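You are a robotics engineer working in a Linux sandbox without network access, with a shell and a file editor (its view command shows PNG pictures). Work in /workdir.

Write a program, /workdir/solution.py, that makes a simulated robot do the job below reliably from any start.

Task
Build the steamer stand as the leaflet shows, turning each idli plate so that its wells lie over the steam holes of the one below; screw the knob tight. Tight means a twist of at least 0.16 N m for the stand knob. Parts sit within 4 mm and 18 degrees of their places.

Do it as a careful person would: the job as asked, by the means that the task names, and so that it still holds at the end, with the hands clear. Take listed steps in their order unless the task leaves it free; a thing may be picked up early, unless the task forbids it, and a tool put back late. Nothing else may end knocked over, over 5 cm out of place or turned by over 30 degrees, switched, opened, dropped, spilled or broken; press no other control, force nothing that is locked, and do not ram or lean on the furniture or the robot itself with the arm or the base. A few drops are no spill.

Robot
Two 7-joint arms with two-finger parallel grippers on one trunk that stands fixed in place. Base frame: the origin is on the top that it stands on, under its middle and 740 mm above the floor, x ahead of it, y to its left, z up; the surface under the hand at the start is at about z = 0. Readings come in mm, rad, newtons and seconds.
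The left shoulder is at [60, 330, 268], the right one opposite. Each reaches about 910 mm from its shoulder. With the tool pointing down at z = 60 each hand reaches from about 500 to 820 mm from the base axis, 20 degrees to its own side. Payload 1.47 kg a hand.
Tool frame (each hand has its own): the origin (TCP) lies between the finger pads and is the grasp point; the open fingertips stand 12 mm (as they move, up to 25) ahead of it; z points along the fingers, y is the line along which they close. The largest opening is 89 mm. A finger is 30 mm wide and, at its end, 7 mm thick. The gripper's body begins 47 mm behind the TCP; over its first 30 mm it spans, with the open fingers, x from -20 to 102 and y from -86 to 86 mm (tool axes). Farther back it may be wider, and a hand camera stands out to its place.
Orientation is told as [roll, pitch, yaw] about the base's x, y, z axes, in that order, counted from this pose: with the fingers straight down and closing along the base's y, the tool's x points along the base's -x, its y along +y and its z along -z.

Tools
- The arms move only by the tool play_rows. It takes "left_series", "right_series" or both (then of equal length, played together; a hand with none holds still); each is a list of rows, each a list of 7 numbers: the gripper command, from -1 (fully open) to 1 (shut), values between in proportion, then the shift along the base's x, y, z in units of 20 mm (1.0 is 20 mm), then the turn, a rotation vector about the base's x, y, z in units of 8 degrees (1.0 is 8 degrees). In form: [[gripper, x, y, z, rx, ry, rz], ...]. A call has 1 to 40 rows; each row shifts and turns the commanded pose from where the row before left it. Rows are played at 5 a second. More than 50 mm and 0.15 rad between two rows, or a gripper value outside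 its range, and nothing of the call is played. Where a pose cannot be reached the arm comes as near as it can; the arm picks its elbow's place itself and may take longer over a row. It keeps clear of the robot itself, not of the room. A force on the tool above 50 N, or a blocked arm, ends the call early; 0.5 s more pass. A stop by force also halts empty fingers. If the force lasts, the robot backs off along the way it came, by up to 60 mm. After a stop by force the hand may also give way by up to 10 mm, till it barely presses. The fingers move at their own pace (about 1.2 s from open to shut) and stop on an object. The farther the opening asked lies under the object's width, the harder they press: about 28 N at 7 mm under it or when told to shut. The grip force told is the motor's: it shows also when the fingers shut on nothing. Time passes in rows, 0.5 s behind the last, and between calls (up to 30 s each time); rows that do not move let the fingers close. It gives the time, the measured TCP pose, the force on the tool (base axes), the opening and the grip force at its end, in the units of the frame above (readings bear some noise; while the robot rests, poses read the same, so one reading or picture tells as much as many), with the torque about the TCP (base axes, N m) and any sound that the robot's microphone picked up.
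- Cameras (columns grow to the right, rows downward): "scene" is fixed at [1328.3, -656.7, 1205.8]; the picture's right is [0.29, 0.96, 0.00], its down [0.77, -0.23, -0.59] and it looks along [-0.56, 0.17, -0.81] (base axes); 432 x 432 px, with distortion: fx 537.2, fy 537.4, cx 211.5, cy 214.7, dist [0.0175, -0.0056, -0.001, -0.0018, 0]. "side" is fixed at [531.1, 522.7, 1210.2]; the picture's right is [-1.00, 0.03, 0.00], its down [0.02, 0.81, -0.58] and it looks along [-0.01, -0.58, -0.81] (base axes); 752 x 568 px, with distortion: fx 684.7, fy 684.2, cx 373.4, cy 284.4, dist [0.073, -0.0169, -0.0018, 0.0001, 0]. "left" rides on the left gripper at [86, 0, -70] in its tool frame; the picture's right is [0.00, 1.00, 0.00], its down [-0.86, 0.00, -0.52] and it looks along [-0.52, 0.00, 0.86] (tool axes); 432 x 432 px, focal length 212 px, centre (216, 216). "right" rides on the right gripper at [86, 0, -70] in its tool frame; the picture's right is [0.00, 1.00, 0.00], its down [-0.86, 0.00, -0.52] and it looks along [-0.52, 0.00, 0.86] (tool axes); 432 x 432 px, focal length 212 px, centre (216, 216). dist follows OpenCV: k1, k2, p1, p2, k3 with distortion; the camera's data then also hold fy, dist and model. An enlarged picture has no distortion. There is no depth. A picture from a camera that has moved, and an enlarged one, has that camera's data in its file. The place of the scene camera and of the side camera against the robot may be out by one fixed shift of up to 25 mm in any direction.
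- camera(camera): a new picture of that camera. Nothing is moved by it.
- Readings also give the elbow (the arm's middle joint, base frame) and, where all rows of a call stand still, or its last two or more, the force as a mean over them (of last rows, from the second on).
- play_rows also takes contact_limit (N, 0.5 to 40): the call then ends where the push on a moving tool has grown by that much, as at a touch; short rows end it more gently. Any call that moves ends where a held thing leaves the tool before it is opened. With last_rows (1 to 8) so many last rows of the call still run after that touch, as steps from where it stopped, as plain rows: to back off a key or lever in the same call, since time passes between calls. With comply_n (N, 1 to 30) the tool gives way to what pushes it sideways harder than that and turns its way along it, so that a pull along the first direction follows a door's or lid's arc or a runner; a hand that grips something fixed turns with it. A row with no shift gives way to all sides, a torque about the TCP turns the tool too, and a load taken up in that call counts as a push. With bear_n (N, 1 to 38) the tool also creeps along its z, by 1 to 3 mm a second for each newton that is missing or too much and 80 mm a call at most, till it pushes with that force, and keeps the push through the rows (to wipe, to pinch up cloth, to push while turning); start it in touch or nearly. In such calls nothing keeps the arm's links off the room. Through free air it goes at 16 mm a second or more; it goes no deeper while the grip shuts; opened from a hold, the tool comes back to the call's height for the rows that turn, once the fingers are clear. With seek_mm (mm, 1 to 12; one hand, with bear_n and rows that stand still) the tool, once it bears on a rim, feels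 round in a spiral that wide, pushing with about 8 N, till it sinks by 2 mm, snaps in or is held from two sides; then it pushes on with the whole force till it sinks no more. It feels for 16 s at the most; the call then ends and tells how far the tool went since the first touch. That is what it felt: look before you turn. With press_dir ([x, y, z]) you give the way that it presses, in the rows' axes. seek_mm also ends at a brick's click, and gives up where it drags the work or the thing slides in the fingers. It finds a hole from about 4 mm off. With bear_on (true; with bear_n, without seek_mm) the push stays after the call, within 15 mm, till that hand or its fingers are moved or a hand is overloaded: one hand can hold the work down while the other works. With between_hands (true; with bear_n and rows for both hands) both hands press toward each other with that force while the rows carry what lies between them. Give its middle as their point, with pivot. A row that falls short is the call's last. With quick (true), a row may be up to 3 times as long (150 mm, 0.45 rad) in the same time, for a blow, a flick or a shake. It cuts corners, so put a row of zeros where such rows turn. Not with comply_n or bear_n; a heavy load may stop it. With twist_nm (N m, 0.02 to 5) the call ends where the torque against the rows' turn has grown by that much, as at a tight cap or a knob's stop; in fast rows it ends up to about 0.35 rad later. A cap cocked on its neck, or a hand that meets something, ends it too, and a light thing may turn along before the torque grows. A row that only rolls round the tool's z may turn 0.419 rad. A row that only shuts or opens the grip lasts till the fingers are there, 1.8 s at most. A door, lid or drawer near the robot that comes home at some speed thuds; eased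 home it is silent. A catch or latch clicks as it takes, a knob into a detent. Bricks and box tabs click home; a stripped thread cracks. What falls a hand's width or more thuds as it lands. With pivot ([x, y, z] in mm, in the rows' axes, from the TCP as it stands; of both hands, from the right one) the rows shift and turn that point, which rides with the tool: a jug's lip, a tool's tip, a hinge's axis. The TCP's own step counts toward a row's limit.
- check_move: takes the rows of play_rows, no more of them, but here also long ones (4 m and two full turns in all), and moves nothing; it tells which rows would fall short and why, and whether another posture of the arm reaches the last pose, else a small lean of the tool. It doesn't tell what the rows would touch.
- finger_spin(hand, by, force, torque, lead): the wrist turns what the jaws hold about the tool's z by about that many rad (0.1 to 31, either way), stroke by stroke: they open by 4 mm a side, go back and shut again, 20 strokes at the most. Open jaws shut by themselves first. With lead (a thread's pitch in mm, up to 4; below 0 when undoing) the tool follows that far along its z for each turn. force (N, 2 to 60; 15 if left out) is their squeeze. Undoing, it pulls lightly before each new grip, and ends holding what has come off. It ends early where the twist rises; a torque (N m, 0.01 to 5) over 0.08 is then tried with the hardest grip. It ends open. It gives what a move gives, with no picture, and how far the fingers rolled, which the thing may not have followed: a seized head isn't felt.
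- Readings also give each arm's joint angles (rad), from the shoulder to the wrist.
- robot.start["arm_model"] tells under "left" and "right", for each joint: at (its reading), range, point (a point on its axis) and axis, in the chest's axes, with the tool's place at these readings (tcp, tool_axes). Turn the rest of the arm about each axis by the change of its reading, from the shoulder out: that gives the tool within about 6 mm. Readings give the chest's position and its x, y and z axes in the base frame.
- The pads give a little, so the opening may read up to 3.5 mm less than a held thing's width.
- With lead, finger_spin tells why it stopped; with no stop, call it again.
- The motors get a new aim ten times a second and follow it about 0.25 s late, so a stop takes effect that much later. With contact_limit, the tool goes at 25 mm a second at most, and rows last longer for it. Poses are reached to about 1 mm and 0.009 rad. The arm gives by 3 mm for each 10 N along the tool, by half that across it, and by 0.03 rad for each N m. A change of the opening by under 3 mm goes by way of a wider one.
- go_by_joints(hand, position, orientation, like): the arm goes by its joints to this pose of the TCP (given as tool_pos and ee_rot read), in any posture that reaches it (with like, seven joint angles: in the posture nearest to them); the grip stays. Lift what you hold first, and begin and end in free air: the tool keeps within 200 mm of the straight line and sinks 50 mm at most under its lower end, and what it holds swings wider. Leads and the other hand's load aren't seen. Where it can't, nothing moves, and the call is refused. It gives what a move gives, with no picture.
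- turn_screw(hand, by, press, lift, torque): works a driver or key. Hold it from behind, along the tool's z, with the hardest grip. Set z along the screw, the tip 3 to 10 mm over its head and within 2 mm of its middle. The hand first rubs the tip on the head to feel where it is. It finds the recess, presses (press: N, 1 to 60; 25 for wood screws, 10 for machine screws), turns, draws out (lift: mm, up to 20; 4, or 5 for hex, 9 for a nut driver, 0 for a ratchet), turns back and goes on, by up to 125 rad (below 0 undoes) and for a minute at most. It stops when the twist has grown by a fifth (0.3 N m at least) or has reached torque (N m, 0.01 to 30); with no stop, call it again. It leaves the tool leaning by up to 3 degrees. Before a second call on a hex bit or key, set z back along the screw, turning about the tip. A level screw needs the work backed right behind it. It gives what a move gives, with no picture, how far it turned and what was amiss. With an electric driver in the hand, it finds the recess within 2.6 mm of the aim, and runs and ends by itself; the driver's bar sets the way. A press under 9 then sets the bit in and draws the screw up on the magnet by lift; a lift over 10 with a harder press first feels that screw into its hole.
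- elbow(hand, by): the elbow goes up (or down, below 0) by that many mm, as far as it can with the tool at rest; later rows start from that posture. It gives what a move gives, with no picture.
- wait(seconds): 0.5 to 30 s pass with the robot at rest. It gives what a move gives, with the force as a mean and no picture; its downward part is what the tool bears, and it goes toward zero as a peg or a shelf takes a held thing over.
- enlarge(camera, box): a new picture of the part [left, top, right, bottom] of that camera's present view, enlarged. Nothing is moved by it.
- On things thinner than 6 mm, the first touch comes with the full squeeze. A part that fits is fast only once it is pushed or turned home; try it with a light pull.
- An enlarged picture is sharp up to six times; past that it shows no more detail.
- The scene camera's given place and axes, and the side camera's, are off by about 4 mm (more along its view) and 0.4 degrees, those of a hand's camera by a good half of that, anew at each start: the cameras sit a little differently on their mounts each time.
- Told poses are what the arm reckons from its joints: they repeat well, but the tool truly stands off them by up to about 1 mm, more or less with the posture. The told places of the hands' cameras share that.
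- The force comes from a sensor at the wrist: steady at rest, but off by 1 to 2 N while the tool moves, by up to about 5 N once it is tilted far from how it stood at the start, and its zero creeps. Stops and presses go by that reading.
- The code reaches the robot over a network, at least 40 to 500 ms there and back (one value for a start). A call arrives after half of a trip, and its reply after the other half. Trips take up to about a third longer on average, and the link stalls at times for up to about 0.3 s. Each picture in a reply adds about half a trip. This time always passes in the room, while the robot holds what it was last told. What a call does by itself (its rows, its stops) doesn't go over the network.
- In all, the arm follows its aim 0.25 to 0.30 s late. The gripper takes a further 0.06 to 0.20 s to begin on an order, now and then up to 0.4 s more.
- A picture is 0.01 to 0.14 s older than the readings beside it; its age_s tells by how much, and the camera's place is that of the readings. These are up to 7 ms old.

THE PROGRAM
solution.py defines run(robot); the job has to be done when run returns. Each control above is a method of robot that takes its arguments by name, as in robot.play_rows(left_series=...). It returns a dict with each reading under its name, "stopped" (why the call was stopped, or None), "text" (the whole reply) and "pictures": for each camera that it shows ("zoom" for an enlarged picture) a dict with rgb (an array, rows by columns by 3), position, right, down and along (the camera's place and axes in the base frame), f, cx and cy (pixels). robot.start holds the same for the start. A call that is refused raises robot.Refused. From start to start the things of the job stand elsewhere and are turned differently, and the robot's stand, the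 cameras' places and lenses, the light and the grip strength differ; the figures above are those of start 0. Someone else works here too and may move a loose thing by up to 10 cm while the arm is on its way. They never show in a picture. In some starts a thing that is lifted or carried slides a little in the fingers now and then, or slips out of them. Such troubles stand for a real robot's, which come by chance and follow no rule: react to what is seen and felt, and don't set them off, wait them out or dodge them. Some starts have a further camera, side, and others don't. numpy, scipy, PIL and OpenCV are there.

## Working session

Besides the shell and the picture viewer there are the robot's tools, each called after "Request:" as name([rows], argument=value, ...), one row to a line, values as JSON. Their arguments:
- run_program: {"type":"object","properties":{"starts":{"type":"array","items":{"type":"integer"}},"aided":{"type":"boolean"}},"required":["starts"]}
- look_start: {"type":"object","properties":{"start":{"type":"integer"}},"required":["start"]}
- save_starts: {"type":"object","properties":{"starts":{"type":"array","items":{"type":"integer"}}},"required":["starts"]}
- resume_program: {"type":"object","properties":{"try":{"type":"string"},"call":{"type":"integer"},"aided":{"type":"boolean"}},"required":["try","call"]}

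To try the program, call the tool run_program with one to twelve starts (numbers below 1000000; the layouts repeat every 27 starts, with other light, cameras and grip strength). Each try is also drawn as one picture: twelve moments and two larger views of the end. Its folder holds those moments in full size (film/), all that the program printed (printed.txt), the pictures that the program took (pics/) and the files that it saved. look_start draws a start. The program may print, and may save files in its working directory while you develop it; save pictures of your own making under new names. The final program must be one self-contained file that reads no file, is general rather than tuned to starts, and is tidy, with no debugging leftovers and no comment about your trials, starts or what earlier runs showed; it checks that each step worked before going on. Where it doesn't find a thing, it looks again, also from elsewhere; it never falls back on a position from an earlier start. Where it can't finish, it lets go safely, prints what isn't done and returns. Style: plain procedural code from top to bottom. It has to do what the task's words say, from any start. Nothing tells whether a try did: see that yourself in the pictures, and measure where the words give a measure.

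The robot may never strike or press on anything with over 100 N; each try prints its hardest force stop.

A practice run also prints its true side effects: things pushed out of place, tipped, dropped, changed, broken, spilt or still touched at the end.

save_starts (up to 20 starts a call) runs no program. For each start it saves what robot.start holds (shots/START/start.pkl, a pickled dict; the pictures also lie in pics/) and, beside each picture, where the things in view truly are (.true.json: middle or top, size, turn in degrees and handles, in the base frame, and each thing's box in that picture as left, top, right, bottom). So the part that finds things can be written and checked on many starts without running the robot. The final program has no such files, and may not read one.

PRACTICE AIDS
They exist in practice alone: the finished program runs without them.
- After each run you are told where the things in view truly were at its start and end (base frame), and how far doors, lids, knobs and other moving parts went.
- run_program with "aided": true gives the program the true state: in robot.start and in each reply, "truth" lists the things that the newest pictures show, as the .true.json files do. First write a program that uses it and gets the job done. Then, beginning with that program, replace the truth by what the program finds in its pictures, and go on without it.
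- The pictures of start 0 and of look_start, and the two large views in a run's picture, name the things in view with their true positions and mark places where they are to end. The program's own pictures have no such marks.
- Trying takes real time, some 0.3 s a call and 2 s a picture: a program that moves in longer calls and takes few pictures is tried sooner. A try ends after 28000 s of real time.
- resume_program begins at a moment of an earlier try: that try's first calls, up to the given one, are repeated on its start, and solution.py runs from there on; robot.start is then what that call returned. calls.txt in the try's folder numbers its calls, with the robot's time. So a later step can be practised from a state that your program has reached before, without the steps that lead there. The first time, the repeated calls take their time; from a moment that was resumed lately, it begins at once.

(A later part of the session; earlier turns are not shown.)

```bash
cd /workdir && cat dev/p2.py
```

```text
# ---------------------------------------------------------------- the arm and the room it needs

DOWN = np.diag([-1.0, 1.0, -1.0])
CAMERA_POS = np.array([85.7, 0.0, -69.9])
CAMERA_AXES = about(Y, -31.15) @ about(Z, 90)
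ALONG, OUTWARD = unit(X - Y), unit(X + Y)  # along the table, and away from the wall behind it
ELBOW_ROOM = 140  # how far the elbow may go from the shoulder toward that wall
CRUISE = 320  # a height of the tool that clears everything on the table


def hand_rot(yaw, lean=0.0):
    """The tool pointing down; a lean above 0 raises the camera's side."""
    return about(Z, yaw) @ DOWN @ about(Y, lean)


def arm_of(start):
    model, chest, axes = start["arm_model"]["right"], start["chest position"], np.array(start["chest axes"])
    arm = {"at": np.array(model["at"]), "limits": np.array(model["range"]) + [0.1, -0.1],
           "points": model["point"] @ axes + chest, "axes": unit(model["axis"] @ axes),
           "tcp": model["tcp"] @ axes + chest, "tool": (model["tool_axes"] @ axes).T,
           "twists": np.zeros((7, 4, 4))}
    arm["limits"][3, 0] = 0.75  # short of a straight elbow
    for twist, point, axis in zip(arm["twists"], arm["points"], arm["axes"]):
        twist[:3] = np.column_stack([np.cross(np.eye(3), axis), np.cross(point, axis)])
    return arm


def arm_at(arm, joints):
    """The tool's pose and the joints' points and axes at these joint angles."""
    angles = (joints - arm["at"])[:, None, None]
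    frames = np.eye(4) + np.sin(angles) * arm["twists"] + (1 - np.cos(angles)) * arm["twists"] @ arm["twists"]
    for i in range(1, 7):
        frames[i] = frames[i - 1] @ frames[i]
    rots, shifts = frames[:, :3, :3], frames[:, :3, 3]
    return (rots[6] @ arm["tcp"] + shifts[6], rots[6] @ arm["tool"],
            np.einsum("nij,nj->ni", rots, arm["points"]) + shifts, np.einsum("nij,nj->ni", rots, arm["axes"]))


def joints_for(arm, joints, pose, moving=np.ones(7)):
    """The joint angles near these that give the pose by the moving joints, or None."""
    for _ in range(20):
        pos, rot, points, axes = arm_at(arm, joints)
        error = np.concatenate([(pose[0] - pos) / 1000, 0.3 * rotvec_of(pose[1] @ rot.T)])
        if error @ error < 1e-7:
            return joints
        jacobian = np.vstack([np.cross(axes, pos - points).T / 1000, 0.3 * axes.T]) * moving
        step = jacobian.T @ np.linalg.solve(jacobian @ jacobian.T + 1e-5 * np.eye(6), error)
        joints = joints + step * min(1, 0.5 / abs(step).max())
    return None


def in_range(arm, joints):
    return joints is not None and np.all((arm["limits"][:, 0] < joints) & (joints < arm["limits"][:, 1]))


def posture(job, pose, swivel=0.0):
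    """The joint angles for a pose with the elbow up and the upper arm turned by swivel, or None."""
    bearing = heading(pose[0] - 247 * pose[1][:, 2] - job["shoulder"])
    roll = np.radians(wrapped(bearing - heading(turned(swing(pose[1][:, 2], -Z)) @ pose[1][:, 0])))
    joints = joints_for(job["arm"], np.array([np.radians(bearing) - swivel, 0.2, swivel, 1.7, 0, 1.24, roll]),
                        pose, np.arange(7) != 2)
    if joints is not None:
        joints[6] = wrapped(joints[6], 2 * np.pi)
    return joints if in_range(job["arm"], joints) else None


def fingertips(opening):
    """How far the fingertips stand ahead of the TCP."""
    return np.sqrt(55 ** 2 - (opening / 2 - 9) ** 2) - 30


def gripper_boxes(opening):
    """The hand as boxes in the tool frame, each a lower and an upper corner; the four pad boxes come first."""
    tip, gap = fingertips(opening), opening / 2
    boxes = []
    for half, thick, back, front in ((15.5, 8, tip - 15, tip), (15.5, 13, tip - 37, tip - 15), (18, 42, -100, tip - 37)):
        boxes += [[(-half, gap, back), (half, gap + thick, front)], [(-half, -gap - thick, back), (half, -gap, front)]]
    return np.array(boxes + [[(-20, -55, -77), (37, 55, -44)], [(-38, -58, -150), (38, 58, -77)],
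                             [(-58, -30, -120), (-34, 30, -80)], [(37, -20, -77), (102, 20, -62)],
                             [(37, -20, -140), (111, 20, -77)], [(-46, -80, -295), (46, 46, -150)]])


def box_corners(boxes):
    return np.stack([boxes[:, list(pick), [0, 1, 2]] for pick in np.ndindex(2, 2, 2)], 1)


def box_distance(boxes, points):
    if not len(points):
        return np.inf
    outside = np.maximum(np.maximum(boxes[:, :1] - points, points - boxes[:, 1:]), 0)
    return np.sqrt(np.einsum("bpi,bpi->bp", outside, outside).min())


def post(radius, low, high, count, step):
    return np.vstack([circle(radius, z, count) for z in np.linspace(low, high, int((high - low) / step) + 2)])


def dished(points):
    """Points of a plate's deck, sunk where its wells are."""
    off_centre = np.min([apart(points, well) for well in WELLS], 0) / WELL_RADIUS
    return points - np.outer(13.3 * np.clip(1 - off_centre ** 2, 0, 1), Z)


DECK = np.vstack([circle(radius, 0, count) for radius, count in ((61, 36), (50, 30), (38.5, 24), (26, 15), (14, 9))])
# Points on the skin of each kind of thing.
SKINS = {
    "board": BOARD_RIM,
    "leaflet": np.array([(3 - 138 * up - back * 60 * (1 - up), y, 267 * up)
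                         for up in np.linspace(0, 1, 18) for y in np.linspace(-215, 215, 24)
                         for back in ((0, 1) if abs(y) > 210 else (0,))]),
    "stand": np.vstack([circle(62, 5, 48), circle(40, 9, 16), circle(15, 15, 8), post(4, 15, ROD_TOP, 4, 8)]),
    "pan": np.vstack([circle(70, 22, 72), circle(66, 0, 48), DECK + 3 * Z, post(9, 10, 22, 8, 20)]),
    "idli": np.vstack([circle(71, 11, 72), circle(69, 0, 48), dished(DECK + 1.3 * Z)]),
    "long": post(9, 0, 26, 12, 20),
    "short": post(9, 0, 14, 12, 20),
    "knob": np.vstack([post(17, 11, 26, 20, 20), circle(9, 0, 12)]),
}


def skin(thing):
    return SKINS[thing["kind"]] @ thing["rot"].T + thing["pos"]


def floor_height(boards, points, margin=0.0):
    """The height of what lies under the points: a board or the table."""
    heights = np.zeros(np.shape(points)[:-1])
    for board in boards:
        local = (points - board["pos"]) @ board["rot"]
        heights = np.where(abs(local[..., :2]).max(-1) < BOARD_HALF + margin, BOARD_TOP, heights)
    return heights


def obstacles(job, but=None):
    """Points on everything that the arm has to keep clear of."""
    foot = job["shoulder"] * [1, 1, 0]
    things = job["boards"] + job["leaflets"] + job["stack"] + [t for t in job["loose"] if t is not but]
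    return np.vstack([post(50, 0, 600, 16, 30), post(50, 15, 170, 16, 25) + foot, circle(66, 15, 32) + foot,
                      *map(skin, things)])


def hand_clearance(job, points, pose, boxes):
    """How far the hand is from the points; below 0 if it reaches into the table or a board."""
    corners = box_corners(boxes).reshape(-1, 3) @ pose[1].T + pose[0]
    if np.any(corners[:, 2] < floor_height(job["boards"], corners) + 1):
        return -1.0
    local = (points - pose[0]) @ pose[1]
    return box_distance(boxes, local[np.all((local > boxes.min((0, 1)) - 40) & (local < boxes.max((0, 1)) + 40), 1)])


def arm_clearance(job, points, joints, boxes):
    """How far the arm is from the points and the wall, and the hand from the shoulder."""
    pos, rot, at, axes = arm_at(job["arm"], joints)
    if (at[0] - at[3]) @ OUTWARD > ELBOW_ROOM:
        return -1.0
    kink = at[4] - 342 * axes[4]
    bulges = at[0] + 70 * axes[1], kink - 65 * axes[3], at[4] - 62 * axes[5]
    links = [(at[0], at[2], 55), (bulges[0], bulges[0] + 130 * axes[2], 55), (at[3] - 65 * axes[3], at[3], 55),
             (kink, at[4], 46), (bulges[1], bulges[1] + 130 * axes[4], 48),
             (bulges[2], bulges[2] - 130 * axes[4], 45), (at[4], pos - 247 * rot[:, 2], 46)]
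    tall = points[(points[:, 2] > 60) & (apart(points, at[0]) > 70)]
    gaps = [box_distance(boxes, (at[0] + np.outer([-60, 0], Z) - pos) @ rot) - 65,
            box_distance(boxes, (bulges[0] - pos)[None] @ rot) - 55]
    for a, b, radius in links:
        share = np.clip((tall - a) @ (b - a) / ((b - a) @ (b - a)), 0, 1)
        gaps += [np.linalg.norm(tall - a - np.outer(share, b - a), axis=1).min() - radius, min(a[2], b[2]) - radius - 45]
    return min(gaps)


def straight(start, goal, step=25.0):
    """The poses along a straight way, one for each row."""
    shift, turn = goal[0] - start[0], rotvec_of(goal[1] @ start[1].T)
    count = int(max(np.linalg.norm(shift) / step, np.linalg.norm(turn) / 0.12)) + 1
    return [(start[0] + shift * k / count, turned(turn * k / count) @ start[1]) for k in range(1, count + 1)]


def is_clear(job, joints, pose, points, boxes, margin):
    return hand_clearance(job, points, pose, boxes) >= margin and arm_clearance(job, points, joints, boxes) >= 10


def can_follow(job, joints, poses, points, boxes, margin):
    """Whether rows through these poses are within reach and clear of the points."""
    for pose in poses:
        before, joints = joints, joints_for(job["arm"], joints, pose)
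        if not (in_range(job["arm"], joints) and abs(joints - before).max() < 0.5 and
                is_clear(job, joints, pose, points, boxes, margin)):
            return False
    return True


def hand_boxes(job):
    """The boxes of the hand as it is now, with some round what it holds."""
    boxes = gripper_boxes(job["opening"])
    if job["held"] is None:
        return boxes
    points = skin(job["held"])
    slices = np.array_split(points[np.argsort(points[:, 1])], len(points) // 30 + 1)
    return np.vstack([boxes, [[part.min(0), part.max(0)] for part in slices]])


def within_ring(job, pos, inner, outer):
    """The nearest place whose distance from the shoulder, seen from above, lies between the two."""
    distance = apart(pos, job["shoulder"])
    return pos + unit((pos - job["shoulder"]) * [1, 1, 0]) * (np.clip(distance, inner, outer) - distance)


def way_to(job, goal, joints):
    """The stops (a pose and its joint angles) of a free way to the goal, straight in the joints, or None."""
    points, boxes = obstacles(job), hand_boxes(job)
    if not is_clear(job, joints, goal, points, boxes, 6):
        return None
    margin = np.clip(min(hand_clearance(job, points, pose, boxes) for pose in (job["pose"], goal)) * 0.6, 2, 25)

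    def above(pose, height, inner=380):
        pose = within_ring(job, np.append(pose[0][:2], max(pose[0][2], height)), inner, 570), pose[1]
        if posture(job, pose) is None:
            pose = pose[0], turned(swing(pose[1][:, 2], -Z)) @ pose[1]
        return pose, posture(job, pose)

    def is_free(a, b):
        count = int((abs(b - a) / [0.05, 0.05, 0.05, 0.06, 0.1, 0.1, 0.2]).max()) + 2
        return all(is_clear(job, angles, arm_at(job["arm"], angles)[:2], points, boxes, margin)
                   for angles in np.linspace(a, b, count + 1)[1:-1])

    up, over, high_up, high_over = (above(pose, z) for z in (CRUISE, CRUISE + 80) for pose in (job["pose"], goal))
    sheer = [above(job["pose"], z, 260) for z in np.arange(job["pose"][0][2], CRUISE, 70) + 70]
    for stops in ([], [up], [over], [up, over], [high_up], [high_over], [high_up, high_over], sheer, sheer + [high_over]):
        track = [job["joints"], *(stop[1] for stop in stops), joints]
        if all(angles is not None for angles in track) and all(map(is_free, track, track[1:])):
            return [*stops, (goal, joints)]
    return None


def way_down(job, hover, poses, points, boxes, margin):
    """A way to the hovering pose, in a posture from which rows can go on through the poses, or None."""
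    for swivel in (0.0, 0.7, -0.7):
        joints = posture(job, hover, swivel)
        if joints is not None and can_follow(job, joints, poses, points, boxes, margin):
            way = way_to(job, hover, joints)
            if way:
                return way
    return None


# ---------------------------------------------------------------- moving and looking

def note(job, reply):
    """Keeps the readings of a reply."""
    job["pose"] = (np.array(reply["right_tool_pos"], float),
                   Rotation.from_euler("xyz", reply["right_ee_rot"]).as_matrix() @ DOWN)
    job["joints"] = np.array(reply["right_joint angles"], float)
    job["opening"] = float(reply["right_opening"])
    return reply


def row(grip, shift=(0, 0, 0), turn=(0, 0, 0)):
    return [float(value) for value in (grip, *np.divide(shift, 20), *np.degrees(turn) / 8)]


def play(job, poses, **options):
    """Moves the hand through the poses, lets it settle and tells whether it got to the last."""
    poses = poses + poses[-1:]
    for first in range(0, len(poses), 40):
        part = [job["pose"], *poses[first:first + 40]]
        rows = [row(job["grip"], b[0] - a[0], rotvec_of(b[1] @ a[1].T)) for a, b in zip(part, part[1:])]
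        reply = note(job, job["robot"].play_rows(right_series=rows, **options))
        pos, rot = job["pose"]
        if reply["stopped"] or np.linalg.norm(pos - part[-1][0]) > 6 or np.linalg.norm(rot - part[-1][1]) > 0.05:
            return False
    return True


def shift_by(job, shift, step=25.0, **options):
    return play(job, straight(job["pose"], (job["pose"][0] + shift, job["pose"][1]), step), **options)


def lower_to(job, pose, step, limit):
    """Goes gently to a pose and tells how far above it the hand ended."""
    play(job, straight(job["pose"], pose, step), contact_limit=limit)
    return job["pose"][0][2] - pose[0][2]


def rise(job, lift=0):
    """Takes the hand straight up by so much, and further till it is clear of everything."""
    points, boxes, (pos, rot) = obstacles(job), hand_boxes(job), job["pose"]
    while lift < 250 and hand_clearance(job, points, (pos + lift * Z, rot), boxes) < 20:
        lift += 10
    return lift == 0 or shift_by(job, lift * Z, 15)


def go(job, way):
    """Moves the arm along a way, in shorter legs where one is refused, and tells whether it got to its end."""
    for (pos, rot), joints in way:
        try:
            reply = job["robot"].go_by_joints(hand="right", position=pos.tolist(), like=joints.tolist(),
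                                              orientation=Rotation.from_matrix(rot @ DOWN).as_euler("xyz").tolist())
            arrived = not note(job, reply)["stopped"] and np.linalg.norm(job["pose"][0] - pos) < 6
        except job["robot"].Refused:
            halfway = (job["joints"] + joints) / 2
            arrived = (abs(joints - halfway).max() > 0.2 and
                       go(job, [(arm_at(job["arm"], halfway)[:2], halfway), ((pos, rot), joints)]))
        if not arrived:
            return False
    return True


def travel(job, goal):
    way = way_down(job, goal, [], None, None, 0)
    return way is not None and go(job, way)


def set_opening(job, width):
    job["grip"] = float(np.clip(1 - width / 44.5, -1, 1))
    note(job, job["robot"].play_rows(right_series=[row(job["grip"])]))


def camera_at(job, pose):
    """Where the hand's camera is and looks at this pose, with what is known of its mounting error."""
    axes = pose[1] @ CAMERA_AXES
    return {"eye": pose[0] + pose[1] @ CAMERA_POS + axes @ job["mount"][:3], "axes": axes @ turned(job["mount"][3:]),
            "f": job["lens"]["f"], "centre": np.array([job["lens"]["cx"], job["lens"]["cy"]]) - 0.5, "pose": pose}


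def covered(view, things, margin):
    """A mask of where these things lie in a view."""
    mask = np.zeros_like(view["clear"])
    for thing in things:
        points = skin(thing)
        for part in (points[:72], points[72:]) if thing["kind"] == "stand" else (points,):
            cv2.fillConvexPoly(mask, cv2.convexHull(np.int32(project(view, part))), 1)
    return maximum_filter(mask, 2 * margin + 1) > 0


def view_of(job, picture):
    """A picture of the hand's camera, with its true place and a mask of what the hand does not hide."""
    rot = Rotation.from_matrix(np.column_stack([picture["right"], picture["down"], picture["along"]])
                               @ CAMERA_AXES.T).as_matrix()
    pos = picture["position"] - rot @ CAMERA_POS
    view = {**camera_at(job, (pos, rot)), "f": picture["f"], "centre": np.array([picture["cx"], picture["cy"]]) - 0.5,
            "rgb": np.float32(picture["rgb"]), "clear": np.zeros(picture["rgb"].shape[:2], np.uint8)}
    view["clear"][3:-3, 3:-3] = 1
    for corners in box_corners(gripper_boxes(job["opening"])[:7]):
        corners[:, 2] = np.maximum(corners[:, 2], -75)
        cv2.fillConvexPoly(view["clear"], cv2.convexHull(np.int32(project(view, corners @ rot.T + pos))), 0)
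    if job["held"] is not None:
        view["clear"][covered(view, [from_tool(view["pose"], job["held"])], 4)] = 0
    return view


def look(job, point=None, radius=None):
    """A new view: the whole picture, or enlarged to so many mm round a point."""
    if point is None:
        picture = job["robot"].camera(camera="right")["pictures"]["right"]
    else:
        camera, size = camera_at(job, job["pose"]), len(job["lens"]["rgb"])
        depth = max((point - camera["eye"]) @ camera["axes"][:, 2], 30)
        side = int(np.clip(2 * radius * camera["f"] * np.linalg.norm(point - camera["eye"]) / depth ** 2, size / 6, size))
        left, top = (int(value) for value in np.clip(project(camera, point) - side / 2, 0, size - side))
        picture = job["robot"].enlarge(camera="right", box=[left, top, left + side, top + side])["pictures"]["zoom"]
    view = view_of(job, picture)
    job["pose"] = view["pose"]  # the picture tells the pose more finely than the readings do
    return view


def pose_for_eye(eye, rot):
    return eye - rot @ CAMERA_POS, rot
```

```bash
cd /workdir && cat dev/p3.py
```

```text
# ---------------------------------------------------------------- finding the things on the table

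ORDER = ["stand", "pan", "short", "pan"] + ["long", "idli"] * 4 + ["short", "knob"]  # as on the leaflet
NAMES = {"pan": "dhokla pan", "idli": "idli plate", "long": "long spacer", "short": "short spacer", "knob": "knob"}
DISCS, SPACERS = ("pan", "idli"), ("long", "short")
LENGTH = {"stand": 14.0, "pan": 22.0, "idli": 2.35, "long": 26.0, "short": 14.0, "knob": 26.0}  # from seat to seat
RADIUS = {"stand": 62.0, "pan": 70.0, "idli": 71.0, "long": 8.6, "short": 8.6, "knob": 16.3}
RIM_HEIGHT = {"pan": 21.2, "idli": 9.5}
# The ways in which a small part can rest: the tilt of its hole, and the turns in which it then looks different.
RESTING = {"long": [(0, [0]), (90, range(0, 180, 12))], "short": [(0, [0]), (90, range(0, 180, 12))],
           "knob": [(0, range(0, 45, 9)), (90, range(0, 360, 12)), (180, range(0, 45, 9))]}
TILTS = [np.eye(3)] + [about(about(Z, angle) @ X, 10) for angle in range(0, 360, 30)]
# Places of the camera that together show the table: along it, outward and the tool's lean.
VIEWPOINTS = [(610, 170, 14), (340, 170, 12), (880, 170, 24)]
OTHER_VIEWPOINTS = [(940, 60, 28), (750, 290, 20), (720, 20, 14), (470, 40, 14), (480, 290, 14), (230, 300, 12)]


def middle(thing):
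    return thing["pos"] + thing["rot"][:, 2] * LENGTH[thing["kind"]] / 2


def is_lying(thing):
    return abs(thing["rot"][2, 2]) < 0.6


def visit(job, viewpoint):
    along, outward, lean = viewpoint
    return travel(job, pose_for_eye(along * ALONG + outward * OUTWARD + 440 * Z, hand_rot(135, lean)))


def ring_places(view, kind, z):
    """The places where a wide view shows a ring of this kind at this height, clearest first."""
    level = from_above(view)
    ring, reach = thing_at(kind, [*view["eye"][:2], z]), len(level["rgb"]) // 2
    scores = match_map(level, edge_field(level), ring, reach)
    return [shifted(level, ring, pixel - reach)["pos"] for pixel in peaks(scores, 0.33, 41)]


def spot_places(job, view):
    """The places where a wide view shows something small on the table that is not yet known."""
    level = from_above(view)
    shade = np.log(cv2.GaussianBlur(level["rgb"], (0, 0), 1) + 15)
    contrast = np.min([np.linalg.norm(shade - np.roll(shade, (round(u), round(v)), (0, 1)), axis=2)
                       for u, v, _ in circle(16, 0, 16)], 0)
    unknown = ~covered(level, job["leaflets"] + job["stack"] + job["loose"], 2) & (level["clear"] > 0)
    contrast = cv2.GaussianBlur(contrast * unknown, (0, 0), 2.5)
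    ground = cv2.medianBlur(np.uint8(level["rgb"]), 41)
    table = maximum_filter(ground[..., 1:].mean(2) > ground[..., 0], 25) | covered(level, job["boards"], 8)
    return [point_at_height(level, pixel, 22) for pixel in peaks(contrast, 0.09, 13) if table[pixel[1], pixel[0]]]


def disc_in(view, near, reach, kinds=DISCS):
    """The pan or plate that best explains the view, with the middle of its rim near a place."""
    field, found = edge_field(view), []
    for kind in kinds:
        yaws, turns = (range(0, 120, 5), (-4, 0, 4)) if kind == "idli" else ([0], [0])
        level = matches(view, field, [thing_at(kind, near - RIM_HEIGHT[kind] * Z, about(Z, yaw)) for yaw in yaws], reach)[0]
        guesses = [thing_at(kind, level["pos"] - drop * Z, tilt @ level["rot"] @ about(Z, turn))
                   for tilt in TILTS for drop in (0, 7) for turn in turns]
        found += [fitted([view], guess, [8, 8, 6, 10, 10, 10 * (kind == "idli")])
                  for guess in matches(view, field, guesses, 12)[:4]]
    return best(found)


def is_brass(view, thing):
    colours = view["rgb"][covered(view, [thing], 0) & (view["clear"] > 0)]
    yellow = (colours[:, :2].mean(1) - colours[:, 2]) / (colours.max(1) + 40)
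    return np.sum(yellow > 0.23) > 0.15 * len(colours)


def small_part_in(view, near, reach, floor, kinds=(*SPACERS, "knob")):
    """The spacer or knob, standing or lying, that best explains the view near a place."""
    field, found = edge_field(view), []
    for kind in kinds:
        for tilt, yaws in RESTING[kind]:
            rots = [about(Z, yaw) @ about(Y, tilt) @ about(Z, 22.5) for yaw in yaws]
            centre = np.append(near[:2], floor + (RADIUS[kind] if tilt == 90 else LENGTH[kind] / 2))
            guesses = [thing_at(kind, centre - rot[:, 2] * LENGTH[kind] / 2, rot) for rot in rots]
            for guess in matches(view, field, guesses, reach)[:2]:
                thing = fitted([view], guess, [3, 3, 4, 0, 0, 8 * (len(guesses) > 1)])
                found.append({**thing, "score": thing["score"] * (is_brass(view, thing) == (kind == "short"))})
    return best(found)


def settled(job, view, thing):
    """A small part, put at the height at which it rests on the table or on a board, whichever fits better."""
    level = middle(thing)[2] - (RADIUS[thing["kind"]] if is_lying(thing) else LENGTH[thing["kind"]] / 2)
    sight, slack = middle(thing) - view["eye"], [3, 3, 0.3, 0, 0, 5 * (is_lying(thing) or thing["kind"] == "knob")]
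    found = [fitted([view], {**thing, "pos": thing["pos"] + sight * (floor - level) / sight[2], "floor": floor}, slack)
             for floor in (0.0, BOARD_TOP)]
    return max(found, key=lambda t: t["score"] + 0.25 * (floor_height(job["boards"], middle(t), 4) == t["floor"]))


def find_fixtures(job, viewpoints):
    """Finds the boards, which are darker than the table, and the leaflet, which is warmer."""
    levels = [from_above(look(job), 560, 4) for viewpoint in viewpoints if visit(job, viewpoint)]
    boards = [matches(level, edge_field(level, [-0.15] * 3),
                      [thing_at("board", level["eye"] * [1, 1, 0], about(Z, yaw)) for yaw in range(0, 90, 2)], 240, 1)[0]
              for level in levels]
    for board in sorted(boards, key=lambda thing: -thing["score"]):
        if board["score"] > 0.28 and all(apart(board["pos"], other["pos"]) > 2 * BOARD_HALF for other in job["boards"]):
            job["boards"].append(board)
    for level in levels:
        behind = level["eye"] * [1, 1, 0] - OUTWARD * ((level["eye"] - job["shoulder"]) @ OUTWARD - 150)
        leaflet = matches(level, edge_field(level, [0.8, 0, -0.5]) * ~covered(level, job["boards"], 3),
                          [thing_at("leaflet", behind, about(Z, yaw)) for yaw in range(15, 76, 2)], 220, 1)[0]
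        if leaflet["score"] > 0.35:
            job["leaflets"] = [best(job["leaflets"] + [leaflet])]


def missing_kinds(job):
    """The kinds of which fewer have been found than are still needed."""
    found = [thing["kind"] for thing in job["stack"] + job["loose"]]
    return {kind for kind in ORDER if found.count(kind) < ORDER.count(kind)}


def is_vacant(job, place, kind):
    return all(apart(place, middle(t)) > 0.75 * (RADIUS[t["kind"]] + RADIUS[kind]) for t in job["stack"] + job["loose"])


def find_parts(job, view, extent):
    """Adds the parts that a wide view shows, each checked in an enlarged view, and gives the doubtful ones."""
    def is_new(place, kind):
        return (abs((place - view["eye"]) @ ALONG) < extent and is_shown(open_view, project(view, place))[0] and
                110 < apart(place, job["shoulder"]) < 990 and (place - job["shoulder"]) @ OUTWARD > -60 and
                is_vacant(job, place, kind))

    open_view, doubtful = {"clear": view["clear"] * ~covered(view, job["leaflets"], 0)}, []
    for place in ring_places(view, "rim", 30):
        if missing_kinds(job) & set(DISCS) and is_new(place, "pan"):
            disc = disc_in(look(job, place, 85), [*place[:2], 33], 14)
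            if disc["score"] > 0.48:
                job["loose"].append(disc)
    for place in [place for place in spot_places(job, view) if is_new(place, "long")][:16]:
        if missing_kinds(job) - set(DISCS) and is_new(place, "long"):
            close = look(job, place, 40)
            part = small_part_in(close, place, 14, BOARD_TOP / 2)
            if part["score"] > 0.47 and is_new(middle(part), part["kind"]):
                sure = part["score"] > (0.6 if is_lying(part) else 0.52)  # any corner looks a little like a lying part
                (job["loose"] if sure else doubtful).append(settled(job, close, part))
    return doubtful


def survey(job):
    """Finds the loose parts anew, from further viewpoints too if some are missing."""
    job["loose"], views, doubtful = [], [], []
    for viewpoint in VIEWPOINTS + OTHER_VIEWPOINTS:
        if (viewpoint in VIEWPOINTS or missing_kinds(job)) and visit(job, viewpoint):
            views.append(look(job))
            for name in ("boards", "leaflets"):
                job[name] = [fitted(views, thing, [8, 8, 0, 0, 0, 3]) for thing in job[name]]
            doubtful += find_parts(job, views[-1], 180 if viewpoint == VIEWPOINTS[0] else 280)
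    missing = missing_kinds(job)
    for part in sorted(doubtful, key=lambda thing: -thing["score"]):
        if part["kind"] in missing and is_vacant(job, middle(part), part["kind"]):
            job["loose"].append(part)


def rod_in(view, pos, reach):
    guess = matches(view, edge_field(view), [thing_at("tip", pos)], reach)[0]
    return fitted([view], guess, [5, 5, 1, 0, 0, 0])


def put_stack(job, pos):
    """Notes that the rod, with all that is on it, runs through this place."""
    shift = (pos - job["stack"][0]["pos"]) * [1, 1, 0]
    for thing in job["stack"]:
        thing["pos"] = thing["pos"] + shift


def measure_turn(job, plate):
    """Brings the turn of a plate on the stand up to date."""
    rim = plate["pos"] + RIM_HEIGHT["idli"] * Z
    found = disc_in(look(job, rim, 85), rim, 8, ["idli"])
    if found["score"] > 0.5:
        plate["rot"] = found["rot"]


def find_stand(job):
    """Looks for the stand by its widest ring and its rod, and tells whether it was found."""
    top = next((thing for thing in job["stack"][::-1] if thing["kind"] in DISCS), None)
    ring = ("rim", top["pos"][2] + RIM_HEIGHT[top["kind"]]) if top else ("foot", 0)
    for viewpoint in VIEWPOINTS[:1] + OTHER_VIEWPOINTS[1:] + VIEWPOINTS[1:]:
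        if not visit(job, viewpoint):
            continue
        view = look(job)
        for place in [place * [1, 1, 0] for place in ring_places(view, *ring)[:6]]:
            if not is_shown(view, project(view, place + ROD_TOP * Z))[0]:
                continue
            rod = rod_in(look(job, place + ROD_TOP * Z, 30), place, 14)
            if rod["score"] > 0.55:
                job["stack"] = job["stack"] or [thing_at("stand", floor_height(job["boards"], place) * Z)]
                put_stack(job, rod["pos"])
                if top and top["kind"] == "idli":
                    measure_turn(job, top)
                return True
    return False


def calibrate(job):
    """Works out how the hand's camera sits on its mount, from views of the rod's tip from all round."""
    stand, sightings = job["stack"][0]["pos"], []
    bearing = heading(stand - job["shoulder"])
    for yaw, lean, distance, aside in ((130, 5, 150, 0), (85, -8, 150, 30), (180, 30, 230, -60),
                                       (285, 0, 145, -20), (240, -8, 220, 70), (170, -6, 150, 0)):
        rot = hand_rot(bearing + yaw, lean)
        if travel(job, pose_for_eye(stand + ROD_TOP * Z + rot @ (aside * Y - distance * CAMERA_AXES[:, 2]), rot)):
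            view = look(job, stand + ROD_TOP * Z, 28)
            rod = rod_in(view, stand, 18)
            if rod["score"] > 0.45:
                sightings.append((view, project(view, rod["pos"] + ROD_TOP * Z)))

    def misses(unknown):
        tip, gaps = stand + ROD_TOP * Z + unknown[6:], []
        for view, pixel in sightings:
            camera = {**camera_at({**job, "mount": unknown[:6]}, view["pose"]), "f": view["f"], "centre": view["centre"]}
            gaps += list((project(camera, tip) - pixel) * np.linalg.norm(tip - camera["eye"]) / view["f"])
        return np.concatenate([gaps, 0.4 * unknown / [3, 3, 3, 0.004, 0.004, 0.004, 50, 50, 0.5]])

    if len(sightings) < 4:
        return False
    result = least_squares(misses, np.zeros(9))
    if abs(result.fun[:-9]).max() > 1.2:
        return False
    job["mount"] = result.x[:6]
    job["stack"][0]["pos"] = stand + result.x[6:]
    return True
```

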